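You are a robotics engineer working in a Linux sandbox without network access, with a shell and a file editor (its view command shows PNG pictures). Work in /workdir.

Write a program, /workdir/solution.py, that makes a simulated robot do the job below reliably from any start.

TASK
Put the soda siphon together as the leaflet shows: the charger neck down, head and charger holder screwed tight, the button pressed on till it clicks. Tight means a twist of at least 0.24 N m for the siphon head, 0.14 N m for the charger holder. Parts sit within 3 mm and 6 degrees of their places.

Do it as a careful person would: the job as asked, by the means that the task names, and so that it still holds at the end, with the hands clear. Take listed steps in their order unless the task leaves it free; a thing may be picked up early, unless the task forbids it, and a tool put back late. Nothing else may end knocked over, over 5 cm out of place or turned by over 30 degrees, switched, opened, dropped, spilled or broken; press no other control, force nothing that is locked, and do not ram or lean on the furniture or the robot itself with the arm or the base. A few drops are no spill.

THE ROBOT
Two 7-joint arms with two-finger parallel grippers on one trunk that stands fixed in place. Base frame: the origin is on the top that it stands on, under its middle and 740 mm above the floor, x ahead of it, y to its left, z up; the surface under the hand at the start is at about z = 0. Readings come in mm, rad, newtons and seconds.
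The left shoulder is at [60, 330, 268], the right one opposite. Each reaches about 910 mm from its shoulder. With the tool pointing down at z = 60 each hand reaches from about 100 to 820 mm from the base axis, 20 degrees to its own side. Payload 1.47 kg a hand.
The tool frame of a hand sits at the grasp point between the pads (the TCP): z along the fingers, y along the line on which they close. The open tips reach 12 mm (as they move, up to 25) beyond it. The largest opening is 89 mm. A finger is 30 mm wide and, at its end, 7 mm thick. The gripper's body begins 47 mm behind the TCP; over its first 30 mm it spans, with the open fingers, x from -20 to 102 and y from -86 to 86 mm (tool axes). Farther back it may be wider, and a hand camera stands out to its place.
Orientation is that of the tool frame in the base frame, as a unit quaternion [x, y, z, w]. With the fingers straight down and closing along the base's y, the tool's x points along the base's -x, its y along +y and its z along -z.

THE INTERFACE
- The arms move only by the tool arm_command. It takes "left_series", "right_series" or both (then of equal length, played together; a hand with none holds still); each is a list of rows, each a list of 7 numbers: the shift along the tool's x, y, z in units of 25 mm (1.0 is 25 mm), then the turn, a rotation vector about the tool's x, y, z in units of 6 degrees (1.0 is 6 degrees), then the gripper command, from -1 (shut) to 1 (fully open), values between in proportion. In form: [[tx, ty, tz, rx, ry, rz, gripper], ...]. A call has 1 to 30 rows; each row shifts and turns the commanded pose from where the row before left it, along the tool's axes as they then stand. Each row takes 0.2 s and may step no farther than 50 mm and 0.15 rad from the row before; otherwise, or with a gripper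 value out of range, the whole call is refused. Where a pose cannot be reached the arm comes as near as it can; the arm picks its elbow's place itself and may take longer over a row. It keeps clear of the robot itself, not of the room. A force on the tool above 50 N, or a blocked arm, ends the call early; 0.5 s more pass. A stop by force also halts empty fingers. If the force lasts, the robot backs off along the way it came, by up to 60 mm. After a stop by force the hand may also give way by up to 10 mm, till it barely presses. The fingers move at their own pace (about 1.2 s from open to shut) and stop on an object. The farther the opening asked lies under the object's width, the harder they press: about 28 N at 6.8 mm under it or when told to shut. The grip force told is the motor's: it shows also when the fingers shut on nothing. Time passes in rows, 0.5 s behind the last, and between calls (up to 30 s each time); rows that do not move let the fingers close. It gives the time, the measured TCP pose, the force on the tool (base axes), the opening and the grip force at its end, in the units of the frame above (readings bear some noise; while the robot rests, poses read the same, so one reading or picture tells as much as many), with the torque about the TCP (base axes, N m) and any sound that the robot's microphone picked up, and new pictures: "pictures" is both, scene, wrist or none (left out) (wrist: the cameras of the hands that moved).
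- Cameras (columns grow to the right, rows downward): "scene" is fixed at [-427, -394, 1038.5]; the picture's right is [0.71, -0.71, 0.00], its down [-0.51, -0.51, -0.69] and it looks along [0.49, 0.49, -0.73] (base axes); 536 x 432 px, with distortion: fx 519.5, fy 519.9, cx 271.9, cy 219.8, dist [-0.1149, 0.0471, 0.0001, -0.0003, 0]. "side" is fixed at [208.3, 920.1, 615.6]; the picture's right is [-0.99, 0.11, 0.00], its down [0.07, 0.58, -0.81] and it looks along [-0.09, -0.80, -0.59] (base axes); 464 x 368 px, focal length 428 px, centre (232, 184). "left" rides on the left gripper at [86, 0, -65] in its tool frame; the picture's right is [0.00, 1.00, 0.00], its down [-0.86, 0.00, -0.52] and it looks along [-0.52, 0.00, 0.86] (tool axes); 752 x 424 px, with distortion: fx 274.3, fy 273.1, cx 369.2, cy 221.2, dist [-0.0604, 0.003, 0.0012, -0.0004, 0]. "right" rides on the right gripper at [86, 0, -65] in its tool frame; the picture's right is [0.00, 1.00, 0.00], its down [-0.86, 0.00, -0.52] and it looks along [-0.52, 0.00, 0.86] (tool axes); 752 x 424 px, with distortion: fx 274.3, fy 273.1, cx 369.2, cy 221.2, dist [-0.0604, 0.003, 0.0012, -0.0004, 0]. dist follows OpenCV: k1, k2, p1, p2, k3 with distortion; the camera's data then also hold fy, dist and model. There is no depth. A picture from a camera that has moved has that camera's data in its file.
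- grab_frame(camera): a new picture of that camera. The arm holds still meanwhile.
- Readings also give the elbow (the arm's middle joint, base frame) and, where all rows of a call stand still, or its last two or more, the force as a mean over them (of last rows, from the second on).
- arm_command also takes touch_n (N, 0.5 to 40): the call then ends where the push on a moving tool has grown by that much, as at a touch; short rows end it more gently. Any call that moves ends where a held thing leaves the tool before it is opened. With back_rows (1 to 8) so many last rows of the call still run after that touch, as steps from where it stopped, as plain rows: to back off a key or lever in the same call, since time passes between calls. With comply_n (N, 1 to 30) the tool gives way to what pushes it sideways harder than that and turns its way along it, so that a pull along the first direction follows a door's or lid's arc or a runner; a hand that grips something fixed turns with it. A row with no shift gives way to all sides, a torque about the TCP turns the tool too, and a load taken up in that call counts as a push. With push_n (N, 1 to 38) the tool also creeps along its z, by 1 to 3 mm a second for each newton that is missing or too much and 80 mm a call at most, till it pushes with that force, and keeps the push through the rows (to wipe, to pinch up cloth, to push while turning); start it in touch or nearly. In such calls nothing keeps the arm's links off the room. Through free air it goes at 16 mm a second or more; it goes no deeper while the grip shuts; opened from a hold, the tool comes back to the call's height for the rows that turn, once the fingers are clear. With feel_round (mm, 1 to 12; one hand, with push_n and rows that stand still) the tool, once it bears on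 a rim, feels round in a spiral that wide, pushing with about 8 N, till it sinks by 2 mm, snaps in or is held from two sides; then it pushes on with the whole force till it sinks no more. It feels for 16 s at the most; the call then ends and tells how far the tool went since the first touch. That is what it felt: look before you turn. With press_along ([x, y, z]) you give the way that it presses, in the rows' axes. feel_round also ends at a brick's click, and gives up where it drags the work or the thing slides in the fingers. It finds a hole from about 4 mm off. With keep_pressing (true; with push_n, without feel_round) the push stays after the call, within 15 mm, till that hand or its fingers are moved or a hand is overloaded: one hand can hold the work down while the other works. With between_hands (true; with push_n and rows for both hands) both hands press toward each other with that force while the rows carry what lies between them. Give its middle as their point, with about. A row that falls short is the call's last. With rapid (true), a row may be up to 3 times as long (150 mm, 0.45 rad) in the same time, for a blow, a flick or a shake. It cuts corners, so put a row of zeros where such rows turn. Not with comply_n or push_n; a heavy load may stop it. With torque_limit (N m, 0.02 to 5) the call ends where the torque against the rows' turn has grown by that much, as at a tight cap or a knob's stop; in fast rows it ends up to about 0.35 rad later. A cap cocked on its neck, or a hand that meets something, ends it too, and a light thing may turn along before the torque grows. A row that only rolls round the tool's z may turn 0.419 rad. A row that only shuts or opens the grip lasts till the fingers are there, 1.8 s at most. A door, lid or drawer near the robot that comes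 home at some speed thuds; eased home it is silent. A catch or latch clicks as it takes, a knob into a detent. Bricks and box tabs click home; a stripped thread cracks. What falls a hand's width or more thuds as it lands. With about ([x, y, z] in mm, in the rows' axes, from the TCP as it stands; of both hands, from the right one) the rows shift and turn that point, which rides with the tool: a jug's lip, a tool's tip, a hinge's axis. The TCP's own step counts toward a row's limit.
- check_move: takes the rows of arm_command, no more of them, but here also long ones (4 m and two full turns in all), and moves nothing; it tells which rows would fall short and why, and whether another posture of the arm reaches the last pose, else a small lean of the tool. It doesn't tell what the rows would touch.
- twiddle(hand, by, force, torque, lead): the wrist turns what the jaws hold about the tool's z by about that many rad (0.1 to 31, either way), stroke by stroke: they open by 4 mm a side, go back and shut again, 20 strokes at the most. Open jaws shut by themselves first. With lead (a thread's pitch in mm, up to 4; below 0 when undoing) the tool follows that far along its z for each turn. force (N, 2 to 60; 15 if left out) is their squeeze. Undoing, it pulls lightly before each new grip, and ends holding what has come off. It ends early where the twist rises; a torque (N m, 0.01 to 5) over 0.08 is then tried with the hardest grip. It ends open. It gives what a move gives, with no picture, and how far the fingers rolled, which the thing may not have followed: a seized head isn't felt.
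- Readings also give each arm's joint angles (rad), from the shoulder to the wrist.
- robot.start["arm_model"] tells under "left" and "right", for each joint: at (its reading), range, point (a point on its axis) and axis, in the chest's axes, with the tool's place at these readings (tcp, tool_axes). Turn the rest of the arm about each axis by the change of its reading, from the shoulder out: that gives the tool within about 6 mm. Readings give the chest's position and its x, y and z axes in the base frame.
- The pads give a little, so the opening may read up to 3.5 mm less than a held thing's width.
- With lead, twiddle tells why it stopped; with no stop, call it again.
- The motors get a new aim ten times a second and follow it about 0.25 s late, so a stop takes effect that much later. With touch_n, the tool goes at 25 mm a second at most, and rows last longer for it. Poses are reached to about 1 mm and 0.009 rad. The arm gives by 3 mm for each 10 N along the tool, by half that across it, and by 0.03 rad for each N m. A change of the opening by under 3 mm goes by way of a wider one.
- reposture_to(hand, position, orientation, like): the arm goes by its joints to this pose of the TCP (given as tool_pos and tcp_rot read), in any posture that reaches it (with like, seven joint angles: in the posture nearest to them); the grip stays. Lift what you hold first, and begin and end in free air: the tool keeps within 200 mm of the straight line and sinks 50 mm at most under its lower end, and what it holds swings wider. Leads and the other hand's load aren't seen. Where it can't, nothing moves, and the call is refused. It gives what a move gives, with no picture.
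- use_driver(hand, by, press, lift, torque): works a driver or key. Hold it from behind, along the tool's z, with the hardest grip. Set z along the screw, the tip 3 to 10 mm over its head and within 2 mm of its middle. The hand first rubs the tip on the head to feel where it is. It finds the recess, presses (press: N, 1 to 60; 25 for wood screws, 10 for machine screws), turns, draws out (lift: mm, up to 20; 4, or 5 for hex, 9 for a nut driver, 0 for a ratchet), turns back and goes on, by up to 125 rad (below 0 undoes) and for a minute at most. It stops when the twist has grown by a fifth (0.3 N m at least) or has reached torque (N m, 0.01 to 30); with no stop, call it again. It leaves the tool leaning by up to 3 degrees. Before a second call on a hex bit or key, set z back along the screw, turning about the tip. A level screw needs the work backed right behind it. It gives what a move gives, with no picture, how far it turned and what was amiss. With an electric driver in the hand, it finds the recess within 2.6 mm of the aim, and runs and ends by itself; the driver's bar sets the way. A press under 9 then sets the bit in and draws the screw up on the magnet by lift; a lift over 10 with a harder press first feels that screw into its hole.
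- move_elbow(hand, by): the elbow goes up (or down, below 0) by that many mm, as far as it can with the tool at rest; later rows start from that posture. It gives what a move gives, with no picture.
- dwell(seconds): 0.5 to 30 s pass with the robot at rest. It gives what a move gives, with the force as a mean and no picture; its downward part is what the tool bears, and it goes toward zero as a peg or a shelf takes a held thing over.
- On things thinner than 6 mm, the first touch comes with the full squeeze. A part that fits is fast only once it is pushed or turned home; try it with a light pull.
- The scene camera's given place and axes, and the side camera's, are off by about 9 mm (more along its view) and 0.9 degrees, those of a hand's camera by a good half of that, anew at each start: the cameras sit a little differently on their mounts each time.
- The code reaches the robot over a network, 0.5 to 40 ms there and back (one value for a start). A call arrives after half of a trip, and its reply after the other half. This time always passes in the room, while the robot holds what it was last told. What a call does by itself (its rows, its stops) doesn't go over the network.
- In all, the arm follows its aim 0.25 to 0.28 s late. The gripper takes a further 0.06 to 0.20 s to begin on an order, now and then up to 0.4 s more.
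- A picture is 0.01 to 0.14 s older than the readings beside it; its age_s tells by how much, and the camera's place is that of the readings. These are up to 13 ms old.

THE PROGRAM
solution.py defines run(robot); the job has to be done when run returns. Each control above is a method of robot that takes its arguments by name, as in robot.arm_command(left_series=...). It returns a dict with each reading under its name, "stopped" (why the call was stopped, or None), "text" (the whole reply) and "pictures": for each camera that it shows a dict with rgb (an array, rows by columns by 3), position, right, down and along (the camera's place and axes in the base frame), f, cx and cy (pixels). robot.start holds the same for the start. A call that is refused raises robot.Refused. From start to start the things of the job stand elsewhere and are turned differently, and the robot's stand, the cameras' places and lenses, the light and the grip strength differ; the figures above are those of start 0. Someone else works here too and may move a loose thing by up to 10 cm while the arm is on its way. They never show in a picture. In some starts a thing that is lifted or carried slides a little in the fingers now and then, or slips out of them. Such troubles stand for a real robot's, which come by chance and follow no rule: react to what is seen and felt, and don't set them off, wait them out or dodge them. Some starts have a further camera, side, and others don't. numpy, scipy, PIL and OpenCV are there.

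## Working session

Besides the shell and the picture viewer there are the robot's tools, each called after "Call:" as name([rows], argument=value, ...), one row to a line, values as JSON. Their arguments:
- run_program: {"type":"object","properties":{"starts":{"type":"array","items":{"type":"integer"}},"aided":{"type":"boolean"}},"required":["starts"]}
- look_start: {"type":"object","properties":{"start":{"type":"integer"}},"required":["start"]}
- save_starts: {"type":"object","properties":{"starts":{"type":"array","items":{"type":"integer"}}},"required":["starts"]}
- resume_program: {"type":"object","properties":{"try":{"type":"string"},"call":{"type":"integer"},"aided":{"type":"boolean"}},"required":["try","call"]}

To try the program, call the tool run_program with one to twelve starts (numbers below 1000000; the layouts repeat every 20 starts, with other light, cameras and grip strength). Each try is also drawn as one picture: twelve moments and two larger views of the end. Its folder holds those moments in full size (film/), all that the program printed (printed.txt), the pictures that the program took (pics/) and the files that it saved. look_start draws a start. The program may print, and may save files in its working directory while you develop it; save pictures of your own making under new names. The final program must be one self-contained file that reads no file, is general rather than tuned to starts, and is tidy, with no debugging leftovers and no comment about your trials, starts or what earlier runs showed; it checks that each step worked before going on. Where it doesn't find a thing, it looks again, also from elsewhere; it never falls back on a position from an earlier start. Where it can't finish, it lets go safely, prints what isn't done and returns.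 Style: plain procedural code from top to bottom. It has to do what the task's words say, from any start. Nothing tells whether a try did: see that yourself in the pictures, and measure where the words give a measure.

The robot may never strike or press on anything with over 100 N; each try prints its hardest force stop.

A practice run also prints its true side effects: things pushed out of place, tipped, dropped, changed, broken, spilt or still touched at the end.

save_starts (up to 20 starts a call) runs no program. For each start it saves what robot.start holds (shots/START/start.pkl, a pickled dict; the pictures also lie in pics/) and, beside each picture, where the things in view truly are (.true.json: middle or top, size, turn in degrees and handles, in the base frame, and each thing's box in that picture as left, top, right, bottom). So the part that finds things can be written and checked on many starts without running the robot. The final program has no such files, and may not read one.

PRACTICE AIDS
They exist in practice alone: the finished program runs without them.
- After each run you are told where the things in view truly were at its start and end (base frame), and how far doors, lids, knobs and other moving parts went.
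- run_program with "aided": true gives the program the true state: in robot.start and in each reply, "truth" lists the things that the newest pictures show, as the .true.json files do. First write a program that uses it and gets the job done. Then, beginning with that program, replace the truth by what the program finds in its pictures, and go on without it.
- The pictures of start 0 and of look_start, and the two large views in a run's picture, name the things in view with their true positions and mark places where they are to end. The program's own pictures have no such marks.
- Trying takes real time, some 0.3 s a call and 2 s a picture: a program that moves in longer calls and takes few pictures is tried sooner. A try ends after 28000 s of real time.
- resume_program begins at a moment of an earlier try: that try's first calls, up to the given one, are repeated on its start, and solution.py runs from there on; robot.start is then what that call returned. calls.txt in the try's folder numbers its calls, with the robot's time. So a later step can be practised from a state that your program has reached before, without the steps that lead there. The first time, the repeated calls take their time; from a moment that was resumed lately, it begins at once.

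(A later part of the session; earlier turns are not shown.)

Call:
run_program(starts=[20,21,22,23,24,25,26,28,29,30,32,39], aided=true)

```text
start 20: the program ran to its end; ended at 1179 s after 441 calls; force stops 0; side effects: none; picture: runs/025_start20/film.png
truly, at the start (base frame, mm): siphon bottle middle [349.0, 228.0, 70.0], turned -102.0 degrees; level tube middle [99.0, 508.0, 21.0], turned 43.0 degrees; riser tube middle [205.0, 430.0, 74.0], turned -88.0 degrees; gasket ring middle [154.0, -135.0, 4.0], turned 97.0 degrees; gas charger middle [225.0, 93.0, 32.0], turned 134.0 degrees; siphon head middle [124.0, 40.0, 35.0], turned -14.0 degrees; push button middle [242.0, 266.0, 8.0], turned -56.0 degrees; charger holder middle [221.0, -6.0, 36.0], turned -15.0 degrees; soda siphon leaflet middle [513.0, 91.0, 133.0], turned -94.0 degrees
truly, at the end (base frame, mm): siphon bottle middle [364.0, 224.0, 70.0], turned 111.0 degrees; level tube middle [364.0, 224.0, 129.0], turned 157.0 degrees; gasket ring middle [364.0, 223.0, 156.0], turned -29.0 degrees; gas charger middle [364.0, 224.0, 206.0], turned 30.0 degrees; siphon head middle [386.0, 240.0, 163.0], turned 36.0 degrees; push button middle [397.0, 248.0, 182.0], turned -101.0 degrees; charger holder middle [364.0, 224.0, 210.0], turned 124.0 degrees; tube holder middle [205.0, 430.0, 38.0], turned -88.0 degrees
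tilt 0 head off truth [0.24 0.02 0.  ] yaw 1 true tilt 0
[898]   seated holder [358.02 225.84 185.85] 0.76 off truth [ 0.02 -0.16 -0.15] true tilt 0 
[920]   shut on holder 35.9 27.6 [-0.1  0.7 -0.1]
[928]   turned 5.40 of 5.40 z 251.0 [-1.8  1.4 10.3] T 0.02
[944]   shut on holder 35.6 28.3 [-0.4  0.2 -0.2]
[952]   turned 5.39 of 5.40 z 247.6 [-1.6  2.4  9.8] T -0.01
[965]   shut on holder 36.0 28.2 [0.5 0.4 0.6]
[973]   turned 5.39 of 5.40 z 245.0 [-1.   1.9  9.6] T 0.01
[986]   shut on holder 35.7 27.7 [ 0.7  0.8 -0.3]
[994]   turned 5.40 of 5.40 z 243.7 [0.2 2.6 9.7] T 0.01
[1008]   shut on holder 35.4 27.9 [ 0.1  2.  -0.5]
[1015]   call left [363.6 224.8 241.8] F [-0.2  1.3  1.3] Tz -0.02 w 35.4 27.7 stopped in row 18 (left hand): the torque grew by the amount asked; the commanded pose is  
[1015]   turned 4.06 of 5.40 z 241.8 [-0.2  1.3  1.3] T -0.02
[1028]   above bottle [363.19 223.5    0.  ] 0.71 off truth [-0.81 -0.5   0.  ] true tilt 0 head off truth [-0.85  0.05  0.  ] yaw -0 true tilt 0
[1028]   seated holder [363.61 223.47 174.01] 0.70 off truth [-0.39 -0.53  0.01] true tilt 0 
[1037] plan_hold right right rating 21 [-0.06  0.78  0.92  2.59 -0.29 -0.89  2.53] tool z [ 0.24  0.89 -0.39]
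[1068]   shut on bottle 59.8 27.5 [0.7 0.2 0.3]
[1072]   above bottle [363.73 223.58   0.  ] 0.63 off truth [-0.27 -0.42  0.  ] true tilt 0 head off truth [-0.02 -0.25  0.  ] yaw 1 true tilt 0
[1072]   seated holder [364.12 223.55 173.57] 0.68 off truth [ 0.12 -0.45 -0.43] true tilt 0 
[1095]   shut on holder 35.1 27.8 [-0.6 -1.7  1.1]
[1100]   turned 0.04 of 0.05 z 235.7 [-2.   1.3  5.9] T 0.16
[1102]   turned 0.05 of 0.05 z 235.7 [-2.   0.1  6. ] T 0.2
[1105]   turned 0.05 of 0.05 z 235.7 [-2.  -0.6  5.8] T 0.21
[1108]   turned 0.05 of 0.05 z 235.6 [-2.8  1.1  5.9] T 0.25
[1110]   turned 0.00 of 0.00 z 235.6 [-0.9 -0.7  4. ] T 0.24
[1126]   above bottle [364.02 223.56   0.  ] 0.70 off truth [ 0.02 -0.44  0.  ] true tilt 0 head off truth [ 0.27 -0.27  0.  ] yaw 1 true tilt 0
[1126]   seated holder [364.57 223.65 173.26] 0.72 off truth [ 0.57 -0.35 -0.74] true tilt 0 
The holder is screwed on with 0.23 N m.
[1141] plan_looking left rating 36 [ 0.28 -0.45 -0.    2.18 -0.    1.41 -2.51] tool z [ 0.  0. -1.]
[1170]   look bottle [364.41 224.     0.  ] 0.68 off truth [ 0.41 -0.    0.  ] true tilt 0 head off truth [0.66 0.16 0.  ] yaw 1 true tilt 0
[1170]   seated button [397.14 248.33 172.92] 0.69 off truth [ 0.14  0.33 -1.08] true tilt 0 
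The siphon is assembled.

start 21: the simulator could not run this start; take another

start 22: the program ran to its end; ended at 280 s after 125 calls; force stops 0; side effects: none; picture: runs/025_start22/film.png
truly, at the start (base frame, mm): siphon bottle middle [228.0, 177.0, 70.0], turned -151.0 degrees; level tube middle [172.0, 333.0, 21.0], turned -21.0 degrees; riser tube middle [374.0, 468.0, 74.0], turned -155.0 degrees; gasket ring middle [91.0, 88.0, 4.0], turned 73.0 degrees; gas charger middle [444.0, 305.0, 32.0], turned -38.0 degrees; siphon head middle [-111.0, -77.0, 35.0], turned -78.0 degrees; push button middle [135.0, 219.0, 8.0], turned 85.0 degrees; charger holder middle [-121.0, 245.0, 36.0], turned 143.0 degrees; tube holder middle [374.0, 468.0, 38.0], turned -155.0 degrees; soda siphon leaflet middle [467.0, 40.0, 133.0], turned -147.0 degrees
truly, at the end (base frame, mm): siphon bottle middle [228.0, 177.0, 70.0], turned -151.0 degrees; level tube middle [227.0, 177.0, 129.0], turned -62.0 degrees; riser tube middle [229.0, 179.0, 97.0], turned -154.0 degrees; gasket ring middle [229.0, 179.0, 156.0], turned 135.0 degrees; gas charger middle [444.0, 305.0, 32.0], turned -38.0 degrees; siphon head middle [-111.0, -77.0, 35.0], turned -78.0 degrees; push button middle [135.0, 219.0, 8.0], turned 85.0 degrees; charger holder middle [-121.0, 245.0, 36.0], turned 143.0 degrees; tube holder middle [374.0, 468.0, 38.0], turned -155.0 degrees
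  0.76 -1.97]
[248] plan_fetching head right rating 18 [ 1.75 -0.64  0.84  2.82  0.32  0.76  1.18] tool z [ 0.11  0.22 -0.97]
[248] no route right [ 1.75 -0.64  0.84  2.82  0.32  0.76  1.18]
[248] plan_fetching head right rating 15 [ 2.31 -0.44  0.38  2.83 -0.49  0.79 -1.22] tool z [ 0.22  0.42 -0.88]
[248] no route right [ 2.31 -0.44  0.38  2.83 -0.49  0.79 -1.22]
[248] plan_fetching head right rating 15 [ 2.31 -0.44  0.38  2.83 -0.49  0.79  1.92] tool z [ 0.22  0.42 -0.88]
[248] no route right [ 2.31 -0.44  0.38  2.83 -0.49  0.79  1.92]
[248] plan_fetching head right rating 13 [ 2.36 -0.19  0.3   2.59 -0.5   0.98 -0.89] tool z [ 0.35  0.32 -0.88]
[248] no route right [ 2.36 -0.19  0.3   2.59 -0.5   0.98 -0.89]
[248] plan_fetching head right rating 13 [ 2.36 -0.19  0.3   2.59 -0.5   0.98  2.25] tool z [ 0.35  0.32 -0.88]
[248] no route right [ 2.36 -0.19  0.3   2.59 -0.5   0.98  2.25]
Trouble: the arms found no way there.
[248] ^
[248] plan_fetching head right rating 20 [ 2.29 -0.47  0.23  2.83 -0.21  0.74  1.57] tool z [ 0.11  0.22 -0.97]
[248] no route right [ 2.29 -0.47  0.23  2.83 -0.21  0.74  1.57]
[248] plan_fetching head right rating 20 [ 2.29 -0.47  0.23  2.83 -0.21  0.74 -1.57] tool z [ 0.11  0.22 -0.97]
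[248] no route right [ 2.29 -0.47  0.23  2.83 -0.21  0.74 -1.57]
[248] plan_fetching head right rating 18 [ 1.75 -0.64  0.84  2.82  0.32  0.76 -1.97] tool z [ 0.11  0.22 -0.97]
[248] no route right [ 1.75 -0.64  0.84  2.82  0.32  0.76 -1.97]
[248] plan_fetching head right rating 18 [ 1.75 -0.64  0.84  2.82  0.32  0.76  1.18] tool z [ 0.11  0.22 -0.97]
[248] no route right [ 1.75 -0.64  0.84  2.82  0.32  0.76  1.18]
[248] plan_fetching head right rating 15 [ 2.31 -0.44  0.38  2.83 -0.49  0.79 -1.22] tool z [ 0.22  0.42 -0.88]
[248] no route right [ 2.31 -0.44  0.38  2.83 -0.49  0.79 -1.22]
[248] plan_fetching head right rating 15 [ 2.31 -0.44  0.38  2.83 -0.49  0.79  1.92] tool z [ 0.22  0.42 -0.88]
[248] no route right [ 2.31 -0.44  0.38  2.83 -0.49  0.79  1.92]
[248] plan_fetching head right rating 13 [ 2.36 -0.19  0.3   2.59 -0.5   0.98 -0.89] tool z [ 0.35  0.32 -0.88]
[248] no route right [ 2.36 -0.19  0.3   2.59 -0.5   0.98 -0.89]
[248] plan_fetching head right rating 13 [ 2.36 -0.19  0.3   2.59 -0.5   0.98  2.25] tool z [ 0.35  0.32 -0.88]
[248] no route right [ 2.36 -0.19  0.3   2.59 -0.5   0.98  2.25]
Trouble: the arms found no way there.
[248] ^
Stopped, because too much went wrong with the head. Not done: head, button, charger, holder.

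start 23: the program did not end by itself; ended at 74 s after 42 calls; force stops 0; side effects: none; picture: runs/025_start23/film.png
truly, at the start (base frame, mm): siphon bottle middle [283.0, -324.0, 70.0], turned -170.0 degrees; level tube middle [147.0, -112.0, 21.0], turned 42.0 degrees; riser tube middle [187.0, 161.0, 74.0], turned -92.0 degrees; gasket ring middle [233.0, -230.0, 4.0], turned 110.0 degrees; gas charger middle [11.0, 122.0, 32.0], turned -91.0 degrees; siphon head middle [178.0, -361.0, 35.0], turned -75.0 degrees; push button middle [264.0, -126.0, 8.0], turned 26.0 degrees; charger holder middle [95.0, -513.0, 36.0], turned -93.0 degrees; soda siphon leaflet middle [518.0, -237.0, 133.0], turned -69.0 degrees
truly, at the end (base frame, mm): siphon bottle middle [283.0, -324.0, 70.0], turned -170.0 degrees; level tube middle [147.0, -112.0, 21.0], turned 42.0 degrees; riser tube middle [187.0, 161.0, 74.0], turned -92.0 degrees; gasket ring middle [233.0, -230.0, 4.0], turned 110.0 degrees; gas charger middle [11.0, 122.0, 32.0], turned -91.0 degrees; siphon head middle [178.0, -361.0, 35.0], turned -75.0 degrees; push button middle [264.0, -126.0, 8.0], turned 26.0 degrees; charger holder middle [95.0, -513.0, 36.0], turned -93.0 degrees
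[74] calibration 2953 1228 median miss 0.21416941194507833 [ 3.61  5.77  7.84  0.31  0.14  0.13  2.61 -2.67  2.31  0.62  0.09  0.22] [0.45 0.37 0.41 0.05 0.05 0.03 0.16 0.19 0.18 0.02 0.02 0.02]
[74] leaflet 509 [3.61 0.93 0.  ] 0.12377034183096075
[74] rack 968 [-0.17  4.49  0.  ] 0.6904528435681484
[74] found bottle [ 283.02 -324.38    0.  ] 0.67 off [ 0.02 -0.38  0.  ]

start 24: the program ran to its end; ended at 1361 s after 553 calls; force stops 0; side effects: none; picture: runs/025_start24/film.png
truly, at the start (base frame, mm): siphon bottle middle [157.0, 119.0, 70.0], turned 24.0 degrees; level tube middle [192.0, 319.0, 21.0], turned -85.0 degrees; riser tube middle [315.0, 558.0, 74.0], turned -72.0 degrees; gasket ring middle [189.0, -246.0, 4.0], turned -137.0 degrees; gas charger middle [86.0, 523.0, 32.0], turned 153.0 degrees; siphon head middle [275.0, 332.0, 35.0], turned 82.0 degrees; push button middle [360.0, 108.0, 8.0], turned -136.0 degrees; charger holder middle [335.0, -120.0, 36.0], turned 110.0 degrees; soda siphon leaflet middle [561.0, 197.0, 133.0], turned -109.0 degrees; tube holder middle [315.0, 558.0, 38.0], turned -72.0 degrees
truly, at the end (base frame, mm): siphon bottle middle [166.0, 126.0, 70.0], turned 135.0 degrees; level tube middle [166.0, 126.0, 129.0], turned 5.0 degrees; gasket ring middle [166.0, 126.0, 156.0], turned -48.0 degrees; gas charger middle [166.0, 127.0, 206.0], turned -45.0 degrees; siphon head middle [142.0, 140.0, 163.0], turned 150.0 degrees; push button middle [130.0, 146.0, 182.0], turned 5.0 degrees; charger holder middle [166.0, 126.0, 210.0], turned 51.0 degrees; tube holder middle [315.0, 558.0, 38.0], turned -72.0 degrees
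 holder 35.6 20.5 [-0.2 -0.5 -0.5]
[1142]   turned 1.80 of 1.80 z 243.3 [-1.8 -2.7  9. ] T 0.04
[1154]   shut on holder 35.9 21.1 [-0.2  0.1 -0.9]
[1159]   turned 1.80 of 1.80 z 244.6 [-0.3 -2.5 10.7] T 0.06
[1172]   shut on holder 35.1 20.8 [-0.4  0.5 -0.1]
[1177]   turned 1.80 of 1.80 z 243.7 [-0.9 -2.7 11.1] T 0.03
[1191]   shut on holder 35.9 21.0 [-1.1 -0.2 -0.6]
[1198]   turned 1.80 of 1.80 z 240.9 [-0.3 -2.1 11.5] T 0.02
[1212]   shut on holder 35.6 20.9 [-0.8 -0.2  0.5]
[1216]   turned 1.80 of 1.80 z 240.8 [-1.9 -2.6 10.4] T 0.06
[1228]   shut on holder 36.1 20.6 [-1.3  0.1  0.3]
[1232]   call right [171.6 126.5 238.3] F [-1.2 -0.8  0.8] Tz -0.03 w 34.9 20.9 stopped in row 5 (right hand): the torque grew by the amount asked; the commanded pose is  
[1232]   turned 0.93 of 1.80 z 238.3 [-1.2 -0.8  0.8] T -0.03
[1243]   above bottle [166.15 126.45   0.  ] 0.67 off truth [0.15 0.45 0.  ] true tilt 0 head off truth [0.33 1.2  0.  ] yaw 0 true tilt 0
[1243]   seated holder [165.95 126.02 173.36] 0.68 off truth [-0.05  0.02 -0.64] true tilt 0 
[1253] plan_hold left left rating 22 [ 0.57  0.43 -0.15  2.04  0.43  1.82  0.23] tool z [-0.92  0.   -0.39]
[1274]   shut on bottle 58.7 20.9 [-0.2  0.4  0.2]
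[1277]   above bottle [165.87 126.49   0.  ] 0.65 off truth [-0.13  0.49  0.  ] true tilt 0 head off truth [0.06 0.24 0.  ] yaw 0 true tilt 0
[1277]   seated holder [165.74 126.14 173.3 ] 0.63 off truth [-0.26  0.14 -0.7 ] true tilt 0 
[1292]   shut on holder 35.6 20.6 [ 0.1 -0.1 -0.5]
[1297]   turned 0.04 of 0.05 z 235.7 [ 0.9 -1.   7.8] T 0.15
[1299]   turned 0.05 of 0.05 z 235.6 [ 0.5 -1.3  5.5] T 0.18
[1301]   turned 0.05 of 0.05 z 235.9 [-0.5 -1.8  7.3] T 0.21
[1304]   turned 0.05 of 0.05 z 235.8 [ 0.1 -2.6  7.5] T 0.2
[1306]   turned 0.04 of 0.05 z 235.5 [0.  0.7 4.4] T 0.23
[1308]   turned 0.05 of 0.05 z 235.5 [-0.1 -0.1  4.9] T 0.24
[1324]   above bottle [166.09 126.74   0.  ] 0.66 off truth [0.09 0.74 0.  ] true tilt 0 head off truth [0.27 0.49 0.  ] yaw 0 true tilt 0
[1324]   seated holder [165.95 126.38 173.02] 0.64 off truth [-0.05  0.38 -0.98] true tilt 0 
The holder is screwed on with 0.22 N m.
[1334] plan_looking left rating 36 [ 0.98 -0.81 -0.    2.4  -0.    1.55 -2.16] tool z [ 0.  0. -1.]
[1351]   look bottle [166.3  126.02   0.  ] 0.64 off truth [0.3  0.02 0.  ] true tilt 0 head off truth [ 0.48 -0.23  0.  ] yaw 1 true tilt 0
[1351]   seated button [130.24 146.01 174.14] 0.71 off truth [0.24 0.01 0.14] true tilt 0 
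The siphon is assembled.

start 25: the program ran to its end; ended at 1106 s after 400 calls; force stops 0; side effects: none; picture: runs/025_start25/film.png
truly, at the start (base frame, mm): siphon bottle middle [287.0, -189.0, 70.0], turned -56.0 degrees; level tube middle [248.0, -106.0, 21.0], turned -43.0 degrees; riser tube middle [174.0, 153.0, 74.0], turned -118.0 degrees; gasket ring middle [307.0, -485.0, 4.0], turned -83.0 degrees; gas charger middle [118.0, -116.0, 32.0], turned 2.0 degrees; siphon head middle [203.0, -440.0, 35.0], turned 33.0 degrees; push button middle [193.0, -254.0, 8.0], turned 3.0 degrees; charger holder middle [177.0, -314.0, 36.0], turned -52.0 degrees; soda siphon leaflet middle [536.0, -245.0, 133.0], turned -100.0 degrees
truly, at the end (base frame, mm): siphon bottle middle [295.0, -195.0, 70.0], turned 164.0 degrees; level tube middle [294.0, -195.0, 129.0], turned 116.0 degrees; riser tube middle [294.0, -195.0, 97.0], turned 22.0 degrees; gasket ring middle [294.0, -195.0, 156.0], turned 76.0 degrees; gas charger middle [295.0, -195.0, 206.0], turned 1.0 degrees; siphon head middle [321.0, -204.0, 163.0], turned -19.0 degrees; push button middle [333.0, -208.0, 182.0], turned -159.0 degrees; charger holder middle [295.0, -195.0, 210.0], turned -88.0 degrees
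 0 
[846]   shut on holder 35.5 28.0 [0.7 0.3 0.2]
[854]   turned 5.39 of 5.40 z 250.4 [-0.2 -1.9  9.7] T 0.04
[868]   shut on holder 35.3 27.8 [-0.2  0.2  0.4]
[876]   turned 5.39 of 5.40 z 248.0 [-0.4  0.3  9.2] T 0.03
[894]   shut on holder 35.7 27.3 [-0.7  0.7 -0.1]
[903]   turned 5.40 of 5.40 z 246.0 [-3.6  0.7 11.4] T 0.08
[916]   shut on holder 35.9 27.9 [-0.3 -0.5  0.7]
[924]   turned 5.39 of 5.40 z 243.0 [-1.8  0.7  9.3] T 0.02
[941]   shut on holder 35.0 27.8 [0.2 0.6 0.7]
[949]   call right [ 293.1 -194.6  242.5] F [-0.6  0.5  0.4] Tz 0.0 w 35.0 27.4 stopped in row 19 (right hand): the torque grew by the amount asked; the commanded pose is 
[949]   turned 4.33 of 5.40 z 242.5 [-0.6  0.5  0.4] T 0.0
[962]   above bottle [ 293.3  -195.14    0.  ] 0.74 off truth [-0.7  -0.14  0.  ] true tilt 0 head off truth [-0.86  0.45  0.  ] yaw -0 true tilt 0
[962]   seated holder [ 293.31 -195.09  174.9 ] 0.78 off truth [-0.69 -0.09  0.9 ] true tilt 0 
[980] plan_hold left left rating 21 [ 1.98  0.59 -0.7   2.79  0.14 -1.2  -2.73] tool z [ 0.46 -0.8  -0.39]
[1005]   shut on bottle 59.3 28.0 [-0.1  0.2  0.4]
[1009]   above bottle [ 294.54 -194.98   -0.  ] 0.66 off truth [-0.46  0.02 -0.  ] true tilt 0 head off truth [-0.46  0.06  0.  ] yaw -1 true tilt 0
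[1009]   seated holder [ 294.51 -194.79  174.46] 0.76 off truth [-0.49  0.21  0.46] true tilt 0 
[1028]   shut on holder 35.8 27.9 [ 0.1 -0.8  0.1]
[1032]   turned 0.05 of 0.05 z 236.7 [-1.3 -1.7  6.2] T 0.14
[1035]   turned 0.04 of 0.05 z 236.7 [-1.8 -1.4  6.1] T 0.16
[1037]   turned 0.05 of 0.05 z 236.6 [-1.6 -2.1  5.6] T 0.21
[1039]   turned 0.06 of 0.05 z 236.5 [ 1.4 -0.6  4.5] T 0.18
[1042]   turned 0.04 of 0.05 z 236.5 [ 0.2 -1.5  5.7] T 0.22
[1044]   turned 0.05 of 0.05 z 236.4 [-0.2 -3.1  7. ] T 0.25
[1046]   turned 0.00 of 0.00 z 236.4 [-0.2 -2.1  5.2] T 0.22
[1062]   above bottle [ 294.32 -194.74    0.  ] 0.73 off truth [-0.68  0.26  0.  ] true tilt 0 head off truth [-0.68  0.31  0.  ] yaw -1 true tilt 0
[1062]   seated holder [ 294.45 -194.71  174.77] 0.79 off truth [-0.55  0.29  0.77] true tilt 0 
The holder is screwed on with 0.23 N m.
[1074] plan_looking left rating 36 [ 1.1   0.41 -0.    1.2   0.    1.53 -2.04] tool z [ 0.  0. -1.]
[1095]   look bottle [ 294.95 -194.73    0.  ] 0.70 off truth [-0.05  0.27  0.  ] true tilt 0 head off truth [-0.05  0.31  0.  ] yaw 0 true tilt 0
[1095]   seated button [ 333.67 -208.11  173.89] 0.56 off truth [ 0.67 -0.11 -0.11] true tilt 0 
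The siphon is assembled.

start 26: the program ran to its end; ended at 1454 s after 603 calls; force stops 0; side effects: none; picture: runs/025_start26/film.png
truly, at the start (base frame, mm): siphon bottle middle [23.0, 200.0, 70.0], turned -179.0 degrees; level tube middle [416.0, 676.0, 21.0], turned 11.0 degrees; riser tube middle [479.0, 470.0, 74.0], turned -150.0 degrees; gasket ring middle [239.0, 323.0, 4.0], turned 87.0 degrees; gas charger middle [334.0, 295.0, 32.0], turned 118.0 degrees; siphon head middle [1.0, -154.0, 35.0], turned -33.0 degrees; push button middle [328.0, 496.0, 8.0], turned 144.0 degrees; charger holder middle [106.0, 110.0, 36.0], turned -170.0 degrees; soda siphon leaflet middle [419.0, 96.0, 133.0], turned -125.0 degrees
truly, at the end (base frame, mm): siphon bottle middle [11.0, 178.0, 70.0], turned -43.0 degrees; riser tube middle [11.0, 179.0, 97.0], turned -38.0 degrees; gasket ring middle [11.0, 179.0, 156.0], turned 38.0 degrees; gas charger middle [11.0, 178.0, 206.0], turned 10.0 degrees; siphon head middle [-10.0, 195.0, 163.0], turned 142.0 degrees; push button middle [-21.0, 203.0, 182.0], turned -72.0 degrees; charger holder middle [11.0, 178.0, 210.0], turned 178.0 degrees
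of 3.60 z 246.6 [2.3 1.8 8.4] T 0.04
[1266]   shut on holder 36.1 27.9 [-0.2 -0.1  0.5]
[1273]   turned 3.60 of 3.60 z 244.6 [ 1.9 -1.2 10. ] T 0.05
[1285]   shut on holder 36.2 27.4 [ 1.1  0.9 -0.4]
[1292]   turned 3.59 of 3.60 z 242.6 [1.9 0.8 9.2] T 0.0
[1306]   shut on holder 35.8 28.3 [0.5 0.3 0.6]
[1312]   turned 3.60 of 3.60 z 241.1 [ 0.4 -1.1  7.7] T 0.1
[1326]   shut on holder 35.4 27.6 [-0.3 -0.2  0.4]
[1330]   call left [ 12.5 176.7 241.5] F [-0.2  1.5  2.2] Tz -0.04 w 35.4 27.8 stopped in row 4 (left hand): the torque grew by the amount asked; the commanded pose is n 
[1330]   turned 0.65 of 3.60 z 241.5 [-0.2  1.5  2.2] T -0.04
[1341]   above bottle [ 11.56 177.98   0.  ] 0.71 off truth [-0.44 -0.02  0.  ] true tilt 0 head off truth [-1.23  0.36  0.  ] yaw -27 true tilt 0
[1341]   seated holder [ 11.51 178.14 174.78] 0.75 off truth [-0.49  0.14  0.78] true tilt 0 
[1351] plan_hold right right rating 21 [ 1.17  0.68 -0.13  1.65  1.    1.67  0.66] tool z [-0.92  0.   -0.39]
[1365]   shut on bottle 59.5 27.9 [-0.4  0.9 -0.2]
[1369]   above bottle [ 11.32 178.77   0.  ] 0.62 off truth [-0.68  0.77  0.  ] true tilt 0 head off truth [-1.21  0.54  0.  ] yaw -26 true tilt 0
[1369]   seated holder [ 11.26 178.86 174.09] 0.72 off truth [-0.74  0.86  0.09] true tilt 0 
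[1383]   shut on holder 35.4 28.4 [0.2 1.3 1. ]
[1388]   turned 0.05 of 0.05 z 236.6 [1.6 0.6 4.4] T 0.04
[1390]   turned 0.05 of 0.05 z 236.4 [2.  2.7 7. ] T 0.08
[1393]   turned 0.05 of 0.05 z 236.3 [0.6 3.1 4.8] T 0.22
[1395]   turned 0.05 of 0.05 z 236.3 [0.3 2.4 7.7] T 0.24
[1397]   turned 0.00 of 0.00 z 236.3 [2.  2.1 6.7] T 0.19
[1400]   turned 0.05 of 0.05 z 236.3 [2.2 1.6 5.7] T 0.21
[1402]   turned 0.05 of 0.05 z 236.2 [1.  1.2 5.8] T 0.23
[1405]   turned 0.05 of 0.05 z 236.2 [0.6 2.8 4.5] T 0.21
[1407]   turned 0.05 of 0.05 z 236.1 [0.6 1.9 4. ] T 0.25
[1423]   above bottle [ 10.73 178.24  -0.  ] 0.69 off truth [-0.27  0.24 -0.  ] true tilt 0 head off truth [-0.94  0.17  0.  ] yaw -14 true tilt 0
[1423]   seated holder [ 10.65 178.29 174.36] 0.74 off truth [-0.35  0.29  0.36] true tilt 0 
The holder is screwed on with 0.23 N m.
[1432] plan_looking left rating 36 [ 1.7  -1.14  0.    2.52  0.    1.76 -1.44] tool z [ 0.  0. -1.]
[1444]   look bottle [ 11.8  178.47   0.  ] 0.64 off truth [0.8  0.47 0.  ] true tilt 0 head off truth [0.13 0.4  0.  ] yaw 1 true tilt 0
[1444]   seated button [-21.07 203.4  174.07] 0.71 off truth [-0.07  0.4   0.07] true tilt 0 
The siphon is assembled.

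start 28: the program ran to its end; ended at 1181 s after 449 calls; force stops 0; side effects: none; picture: runs/025_start28/film.png
truly, at the start (base frame, mm): siphon bottle middle [235.0, -134.0, 70.0], turned -107.0 degrees; level tube middle [319.0, -108.0, 21.0], turned 46.0 degrees; riser tube middle [174.0, 116.0, 74.0], turned -109.0 degrees; gasket ring middle [57.0, -531.0, 4.0], turned -10.0 degrees; gas charger middle [105.0, -228.0, 32.0], turned -74.0 degrees; siphon head middle [128.0, -136.0, 35.0], turned 113.0 degrees; push button middle [55.0, -708.0, 8.0], turned -102.0 degrees; charger holder middle [25.0, -445.0, 36.0], turned -135.0 degrees; soda siphon leaflet middle [482.0, -227.0, 133.0], turned -86.0 degrees; tube holder middle [174.0, 116.0, 38.0], turned -109.0 degrees
truly, at the end (base frame, mm): siphon bottle middle [253.0, -125.0, 70.0], turned -9.0 degrees; level tube middle [253.0, -124.0, 129.0], turned -17.0 degrees; riser tube middle [253.0, -125.0, 97.0], turned -129.0 degrees; gasket ring middle [253.0, -124.0, 156.0], turned -51.0 degrees; gas charger middle [252.0, -124.0, 206.0], turned -176.0 degrees; siphon head middle [226.0, -117.0, 163.0], turned 164.0 degrees; push button middle [213.0, -113.0, 182.0], turned 57.0 degrees; charger holder middle [253.0, -125.0, 210.0], turned -31.0 degrees
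 [ 246.15 -122.37    0.  ] 0.72 off truth [1.15 0.63 0.  ] true tilt 0 head off truth [1.44 0.58 0.  ] yaw -0 true tilt 0
[896]   seated holder [ 246.2  -122.14  186.62] 0.81 off truth [1.2  0.86 0.62] true tilt 0 
[916]   shut on holder 35.4 22.7 [-0.2 -0.3 -0.2]
[924]   turned 5.40 of 5.40 z 250.2 [-1.3  0.8  7.6] T 0.02
[940]   shut on holder 35.9 22.5 [-0.2 -1.2 -0.5]
[947]   turned 5.39 of 5.40 z 244.9 [-1.3  1.6  9.2] T -0.03
[963]   shut on holder 35.3 22.8 [-0.6  0.4  0.2]
[971]   turned 5.40 of 5.40 z 243.4 [-0.7  2.   8.3] T 0.02
[986]   shut on holder 35.8 22.0 [ 0.1 -0.7  0.6]
[994]   turned 5.39 of 5.40 z 240.1 [ 1.2  0.4 10.1] T 0.03
[1010]   shut on holder 35.7 22.7 [0.3 0.2 0.4]
[1018]   call left [ 251.9 -125.2  237.7] F [0.2 0.9 1.2] Tz 0.0 w 35.5 20.5 stopped in row 20 (left hand): the torque grew by the amount asked; the commanded pose is  
[1018]   turned 4.74 of 5.40 z 237.7 [0.2 0.9 1.2] T 0.0
[1032]   above bottle [ 253.03 -124.57    0.  ] 0.71 off truth [1.03 0.43 0.  ] true tilt 0 head off truth [1.47 0.55 0.  ] yaw 0 true tilt 0
[1032]   seated holder [ 253.33 -124.77  174.36] 0.69 off truth [1.33 0.23 0.36] true tilt 0 
[1043] plan_hold right right rating 20 [ 0.19  0.13 -0.4   2.5   0.78  1.57  0.35] tool z [-0.46  0.8  -0.39]
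[1060]   shut on bottle 59.2 22.3 [ 0.1  0.1 -0.4]
[1063]   above bottle [ 253.87 -123.82    0.  ] 0.61 off truth [0.87 1.18 0.  ] true tilt 0 head off truth [1.31 0.29 0.  ] yaw -1 true tilt 0
[1063]   seated holder [ 254.18 -124.    173.99] 0.63 off truth [ 1.18  1.   -0.01] true tilt 0 
[1102]   shut on holder 35.3 22.6 [-1.6  0.1  0. ]
[1107]   turned 0.04 of 0.05 z 235.6 [-2.8  0.6  5.4] T 0.17
[1110]   turned 0.04 of 0.05 z 235.5 [-3.5  0.3  7. ] T 0.2
[1112]   turned 0.05 of 0.05 z 235.5 [-2.7  1.3  6.8] T 0.22
[1114]   turned 0.05 of 0.05 z 235.4 [-3.   0.6  5.5] T 0.26
[1130]   above bottle [ 254.02 -123.86    0.  ] 0.70 off truth [1.02 1.14 0.  ] true tilt 0 head off truth [1.59 0.72 0.  ] yaw 0 true tilt 0
[1130]   seated holder [ 254.29 -124.    174.05] 0.68 off truth [1.29 1.   0.05] true tilt 0 
The holder is screwed on with 0.23 N m.
[1154] plan_looking left rating 36 [ 1.11  0.09  0.    1.63  0.    1.41 -2.03] tool z [ 0.  0. -1.]
[1171]   look bottle [ 252.93 -123.32    0.  ] 0.64 off truth [-0.07  1.68  0.  ] true tilt 0 head off truth [0.49 1.26 0.  ] yaw 1 true tilt 0
[1171]   seated button [ 213.03 -112.56  174.42] 0.69 off truth [0.03 0.44 0.42] true tilt 0 
The siphon is assembled.

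start 29: the program did not end by itself; ended at 62 s after 38 calls; force stops 0; side effects: none; picture: runs/025_start29/film.png
truly, at the start (base frame, mm): siphon bottle middle [267.0, 303.0, 70.0], turned -160.0 degrees; level tube middle [411.0, 537.0, 21.0], turned 158.0 degrees; riser tube middle [516.0, 389.0, 74.0], turned -106.0 degrees; gasket ring middle [168.0, 255.0, 4.0], turned -145.0 degrees; gas charger middle [317.0, 444.0, 32.0], turned 157.0 degrees; siphon head middle [78.0, -147.0, 35.0], turned 20.0 degrees; push button middle [387.0, 177.0, 8.0], turned -91.0 degrees; charger holder middle [63.0, 128.0, 36.0], turned 136.0 degrees; soda siphon leaflet middle [511.0, 21.0, 133.0], turned -127.0 degrees; tube holder middle [516.0, 389.0, 38.0], turned -106.0 degrees
truly, at the end (base frame, mm): siphon bottle middle [267.0, 303.0, 70.0], turned -160.0 degrees; level tube middle [411.0, 537.0, 21.0], turned 158.0 degrees; riser tube middle [516.0, 389.0, 74.0], turned -106.0 degrees; gasket ring middle [168.0, 255.0, 4.0], turned -145.0 degrees; gas charger middle [317.0, 444.0, 32.0], turned 157.0 degrees; siphon head middle [78.0, -147.0, 35.0], turned 20.0 degrees; push button middle [387.0, 177.0, 8.0], turned -91.0 degrees; charger holder middle [63.0, 128.0, 36.0], turned 136.0 degrees
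[62] calibration 2931 1256 median miss 0.16487674140870912 [ 1.5   7.14  1.75 -0.9  -0.19 -0.65  2.19  0.05  0.02  0.59 -0.35 -0.1 ] [0.18 0.31 0.37 0.03 0.02 0.02 0.19 0.2  0.38 0.03 0.02 0.03]
[62] leaflet 352 [-56.29 -66.14   0.  ] 0.05701781382970532
[62] rack 1038 [4.87 1.15 0.  ] 0.7264025632973946
[62] found bottle [267.53 303.22   0.  ] 0.65 off [0.53 0.22 0.  ]
[62] found head [  52.48 -155.63    0.  ] 0.59 off [0.32 0.78 0.  ]
[62] found gasket [168.63 255.22   0.  ] 0.71 off [0.63 0.22 0.  ]

start 30: the program ran to its end; ended at 1249 s after 448 calls; force stops 0; side effects: none; picture: runs/025_start30/film.png
truly, at the start (base frame, mm): siphon bottle middle [104.0, -96.0, 70.0], turned 37.0 degrees; level tube middle [260.0, -96.0, 21.0], turned -7.0 degrees; riser tube middle [218.0, 145.0, 74.0], turned -92.0 degrees; gasket ring middle [134.0, -191.0, 4.0], turned -107.0 degrees; gas charger middle [117.0, 195.0, 32.0], turned 44.0 degrees; siphon head middle [286.0, -280.0, 35.0], turned 72.0 degrees; push button middle [187.0, -203.0, 8.0], turned 100.0 degrees; charger holder middle [30.0, -462.0, 36.0], turned 84.0 degrees; soda siphon leaflet middle [556.0, -13.0, 133.0], turned -78.0 degrees; tube holder middle [218.0, 145.0, 38.0], turned -92.0 degrees
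truly, at the end (base frame, mm): siphon bottle middle [104.0, -77.0, 70.0], turned 94.0 degrees; level tube middle [104.0, -77.0, 129.0], turned -46.0 degrees; riser tube middle [104.0, -77.0, 97.0], turned -172.0 degrees; gasket ring middle [104.0, -77.0, 156.0], turned 132.0 degrees; siphon head middle [83.0, -60.0, 163.0], turned 140.0 degrees; push button middle [73.0, -51.0, 182.0], turned 90.0 degrees; charger holder middle [104.0, -77.0, 210.0], turned -140.0 degrees
 holder [103.68 -85.95 185.64] 0.79 off truth [-0.32  1.05 -0.36] true tilt 0 
[965]   shut on holder 35.7 28.0 [ 0.9 -0.8  0.7]
[973]   turned 5.39 of 5.40 z 250.4 [-0.7 -0.9  9.5] T 0.02
[988]   shut on holder 36.1 27.9 [-0.7 -0.4  1. ]
[996]   turned 5.39 of 5.40 z 247.0 [-1.7  0.6 10.7] T 0.04
[1010]   shut on holder 35.6 28.2 [-0.2 -0.3  1. ]
[1018]   turned 5.39 of 5.40 z 244.7 [-1.4 -1.8 10.3] T 0.02
[1032]   shut on holder 35.0 27.7 [ 1.1 -0.1  0.2]
[1040]   turned 5.40 of 5.40 z 242.2 [-2.  -0.6 10.3] T 0.03
[1057]   shut on holder 36.0 27.5 [ 1.  -0.1 -0.2]
[1064]   call right [102.7 -80.1 240.8] F [ 0.1 -0.9  1.7] Tz -0.04 w 35.8 28.0 stopped in row 18 (right hand): the torque grew by the amount asked; the commanded pose is 
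[1064]   turned 4.18 of 5.40 z 240.8 [ 0.1 -0.9  1.7] T -0.04
[1078]   above bottle [102.73 -78.3    0.  ] 0.70 off truth [-1.27  0.7   0.  ] true tilt 0 head off truth [-1.64  1.01  0.  ] yaw 0 true tilt 0
[1078]   seated holder [103.01 -77.97 173.68] 0.78 off truth [-0.99  1.03 -0.32] true tilt 0 
[1098] plan_hold left left rating 22 [ 1.04  1.01 -0.04  1.04  0.57  2.15  0.51] tool z [-0.8   0.46 -0.39]
[1122]   shut on bottle 60.1 28.0 [0.1 0.9 0.6]
[1126]   above bottle [103.5  -76.27   0.  ] 0.65 off truth [-1.5   0.73  0.  ] true tilt 0 head off truth [-0.57  1.4   0.  ] yaw 1 true tilt 0
[1126]   seated holder [103.79 -75.98 173.18] 0.73 off truth [-1.21  1.02 -0.82] true tilt 0 
[1163]   shut on holder 35.7 27.9 [ 0.7 -0.4  0.9]
[1168]   turned 0.04 of 0.05 z 237.7 [ 3.1 -1.4  6.3] T 0.19
[1170]   turned 0.05 of 0.05 z 237.7 [ 2.7 -2.7  6. ] T 0.2
[1173]   turned 0.05 of 0.05 z 237.6 [ 1.6 -2.3  5.9] T 0.16
[1175]   turned 0.05 of 0.05 z 237.6 [ 1.3 -2.6  5.7] T 0.22
[1178]   turned 0.05 of 0.05 z 237.6 [ 1.7 -3.6  5. ] T 0.23
[1180]   turned 0.05 of 0.05 z 237.4 [ 1.4 -2.3  6.2] T 0.23
[1196]   above bottle [103.32 -76.04   0.  ] 0.69 off truth [-0.68  0.96  0.  ] true tilt 0 head off truth [-0.75  1.64  0.  ] yaw 1 true tilt 0
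[1196]   seated holder [103.58 -75.84 173.41] 0.76 off truth [-0.42  1.16 -0.59] true tilt 0 
The holder is screwed on with 0.23 N m.
[1217] plan_looking left rating 36 [ 1.39 -0.23 -0.    1.98 -0.    1.38 -1.75] tool z [ 0.  0. -1.]
[1237]   look bottle [103.73 -76.78  -0.  ] 0.63 off truth [-0.27  0.22 -0.  ] true tilt 0 head off truth [-0.33  0.9   0.  ] yaw 1 true tilt 0
[1237]   seated button [ 71.82 -50.94 174.04] 0.68 off truth [-1.18  0.06  0.04] true tilt 0 
The siphon is assembled.

start 32: the program ran to its end; ended at 1180 s after 424 calls; force stops 0; side effects: none; picture: runs/025_start32/film.png
truly, at the start (base frame, mm): siphon bottle middle [250.0, 66.0, 70.0], turned 39.0 degrees; level tube middle [476.0, 212.0, 21.0], turned 78.0 degrees; riser tube middle [463.0, 505.0, 74.0], turned -132.0 degrees; gasket ring middle [126.0, 130.0, 4.0], turned -30.0 degrees; gas charger middle [291.0, 533.0, 32.0], turned 161.0 degrees; siphon head middle [-13.0, 139.0, 35.0], turned 61.0 degrees; push button middle [159.0, 229.0, 8.0], turned -160.0 degrees; charger holder middle [52.0, 211.0, 36.0], turned 53.0 degrees; tube holder middle [463.0, 505.0, 38.0], turned -132.0 degrees; soda siphon leaflet middle [547.0, 58.0, 133.0], turned -129.0 degrees
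truly, at the end (base frame, mm): siphon bottle middle [259.0, 85.0, 70.0], turned 27.0 degrees; level tube middle [259.0, 86.0, 129.0], turned -92.0 degrees; riser tube middle [258.0, 86.0, 97.0], turned 173.0 degrees; gasket ring middle [258.0, 86.0, 156.0], turned 136.0 degrees; gas charger middle [259.0, 85.0, 206.0], turned 175.0 degrees; siphon head middle [232.0, 80.0, 163.0], turned -169.0 degrees; push button middle [219.0, 78.0, 182.0], turned 70.0 degrees; charger holder middle [259.0, 85.0, 210.0], turned 6.0 degrees
5 27.6 [ 1.  -0.2  0.9]
[916]   turned 5.39 of 5.40 z 251.1 [-0.3  0.2 11. ] T 0.07
[933]   shut on holder 36.1 27.9 [ 0.3 -0.3  0.3]
[941]   turned 5.39 of 5.40 z 247.5 [-0.5 -2.  10.7] T 0.04
[957]   shut on holder 35.8 26.9 [-0.4 -1.2  0.3]
[964]   turned 5.40 of 5.40 z 244.7 [-1.7 -1.4 10. ] T -0.01
[978]   shut on holder 35.2 28.0 [0.  0.2 0.2]
[985]   turned 5.40 of 5.40 z 244.1 [-1.1  0.7 10. ] T 0.04
[1000]   shut on holder 35.8 28.3 [-1.3  0.8  0.5]
[1007]   call right [258.5  85.6 241.3] F [ 0.7 -1.  -0.2] Tz 0.02 w 35.2 28.2 stopped in row 17 (right hand): the torque grew by the amount asked; the commanded pose is 
[1007]   turned 3.96 of 5.40 z 241.3 [ 0.7 -1.  -0.2] T 0.02
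[1020]   above bottle [258.92  86.29   0.  ] 0.67 off truth [-0.08  0.29  0.  ] true tilt 0 head off truth [-0.08  1.04 -0.  ] yaw -0 true tilt 0
[1020]   seated holder [259.07  86.37 174.63] 0.74 off truth [0.07 0.37 0.63] true tilt 0 
[1040] plan_hold left left rating 22 [ 0.41  0.59 -0.15  1.78  0.56  1.88  0.34] tool z [-0.89 -0.24 -0.39]
[1060]   shut on bottle 59.9 27.3 [ 0.5  0.5 -0.1]
[1063]   above bottle [259.34  86.04   0.  ] 0.55 off truth [0.34 1.04 0.  ] true tilt 0 head off truth [ 0.34  0.79 -0.  ] yaw -1 true tilt 0
[1063]   seated holder [259.25  86.04 174.66] 0.66 off truth [0.25 1.04 0.66] true tilt 0 
[1100]   shut on holder 36.0 27.6 [ 1.4 -0.4 -1.2]
[1105]   turned 0.04 of 0.05 z 238.1 [-1.2 -3.3  5.7] T 0.17
[1107]   turned 0.05 of 0.05 z 238.1 [ 0.1 -3.1  6.2] T 0.17
[1110]   turned 0.05 of 0.05 z 238.0 [-0.4 -2.9  8.6] T 0.2
[1112]   turned 0.05 of 0.05 z 238.0 [ 0.1 -4.   5.8] T 0.24
[1114]   turned 0.00 of 0.00 z 238.0 [ 0.1 -2.4  6.5] T 0.18
[1117]   turned 0.05 of 0.05 z 238.0 [-0.7 -4.2  5.6] T 0.2
[1119]   turned 0.05 of 0.05 z 237.9 [-0.7 -3.4  5.9] T 0.28
[1121]   turned 0.00 of 0.00 z 237.9 [ 0.2 -3.4  6.7] T 0.27
[1137]   above bottle [258.97  85.93  -0.  ] 0.64 off truth [-0.03  0.93 -0.  ] true tilt 0 head off truth [-0.02  0.68 -0.  ] yaw -1 true tilt 0
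[1137]   seated holder [259.09  86.1  174.4 ] 0.69 off truth [0.09 1.1  0.4 ] true tilt 0 
The holder is screwed on with 0.25 N m.
[1160] plan_looking left rating 36 [ 0.82 -0.49 -0.    2.21 -0.    1.42 -2.32] tool z [ 0.  0. -1.]
[1172]   look bottle [259.75  85.22   0.  ] 0.65 off truth [0.75 0.22 0.  ] true tilt 0 head off truth [ 0.75 -0.03 -0.  ] yaw -1 true tilt 0
[1172]   seated button [219.3   77.85 174.33] 0.67 off truth [ 0.3  -0.15  0.33] true tilt 0 
The siphon is assembled.

start 39: the program did not end by itself; ended at 63 s after 38 calls; force stops 0; side effects: none; picture: runs/025_start39/film.png
truly, at the start (base frame, mm): siphon bottle middle [103.0, 232.0, 70.0], turned -156.0 degrees; level tube middle [241.0, 501.0, 21.0], turned 93.0 degrees; riser tube middle [455.0, 434.0, 74.0], turned -136.0 degrees; gasket ring middle [175.0, 151.0, 4.0], turned -96.0 degrees; gas charger middle [493.0, 276.0, 32.0], turned 136.0 degrees; siphon head middle [160.0, -36.0, 35.0], turned 25.0 degrees; push button middle [295.0, 280.0, 8.0], turned 30.0 degrees; charger holder middle [-135.0, 71.0, 36.0], turned 82.0 degrees; tube holder middle [455.0, 434.0, 38.0], turned -136.0 degrees
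truly, at the end (base frame, mm): siphon bottle middle [103.0, 232.0, 70.0], turned -156.0 degrees; level tube middle [241.0, 501.0, 21.0], turned 93.0 degrees; riser tube middle [455.0, 434.0, 74.0], turned -136.0 degrees; gasket ring middle [175.0, 151.0, 4.0], turned -96.0 degrees; gas charger middle [493.0, 276.0, 32.0], turned 136.0 degrees; siphon head middle [160.0, -36.0, 35.0], turned 25.0 degrees; push button middle [295.0, 280.0, 8.0], turned 30.0 degrees; charger holder middle [-135.0, 71.0, 36.0], turned 82.0 degrees
[63] calibration 2338 1044 median miss 0.213993319548057 [ 0.73  2.21  6.25  0.43 -0.24  0.36  2.99  2.35 -4.48  0.57  0.06  0.44] [0.21 0.3  0.32 0.03 0.02 0.02 0.43 0.43 0.32 0.04 0.04 0.03]
[63] leaflet 328 [  0.65 -18.47   0.  ] 0.38235215715464654
[63] rack 960 [2.76 0.29 0.  ] 0.6152703048446724
[63] found bottle [102.73 233.07   0.  ] 0.70 off [-0.27  1.07  0.  ]
```

```bash
cd /workdir; wc -l dev/p*.py dev/devlog.py solution.py; ls runs | tail -30; free -m; nproc
```

```text
   576 dev/p1_arm.py
   173 dev/p2_camera.py
    45 dev/p3_table.py
   139 dev/p4_shapes.py
   116 dev/p5_fit.py
   241 dev/p6_find.py
   116 dev/p7_survey.py
   302 dev/p8_plan.py
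   419 dev/p9_job.py
    52 dev/devlog.py
  2179 solution.py
  4358 total
019_start26
019_start33
020_start16
021_start16
022_start20
022_start24
022_start27
022_start32
023_start20
023_start21
023_start23
023_start25
023_start27
023_start34
024_start20
024_start24
024_start32
024_start36
025_start20
025_start21
025_start22
025_start23
025_start24
025_start25
025_start26
025_start28
025_start29
025_start30
025_start32
025_start39
               total        used        free      shared  buff/cache   available
Mem:            3987         397        3260          13         566        3589
Swap:              0           0           0
2
```

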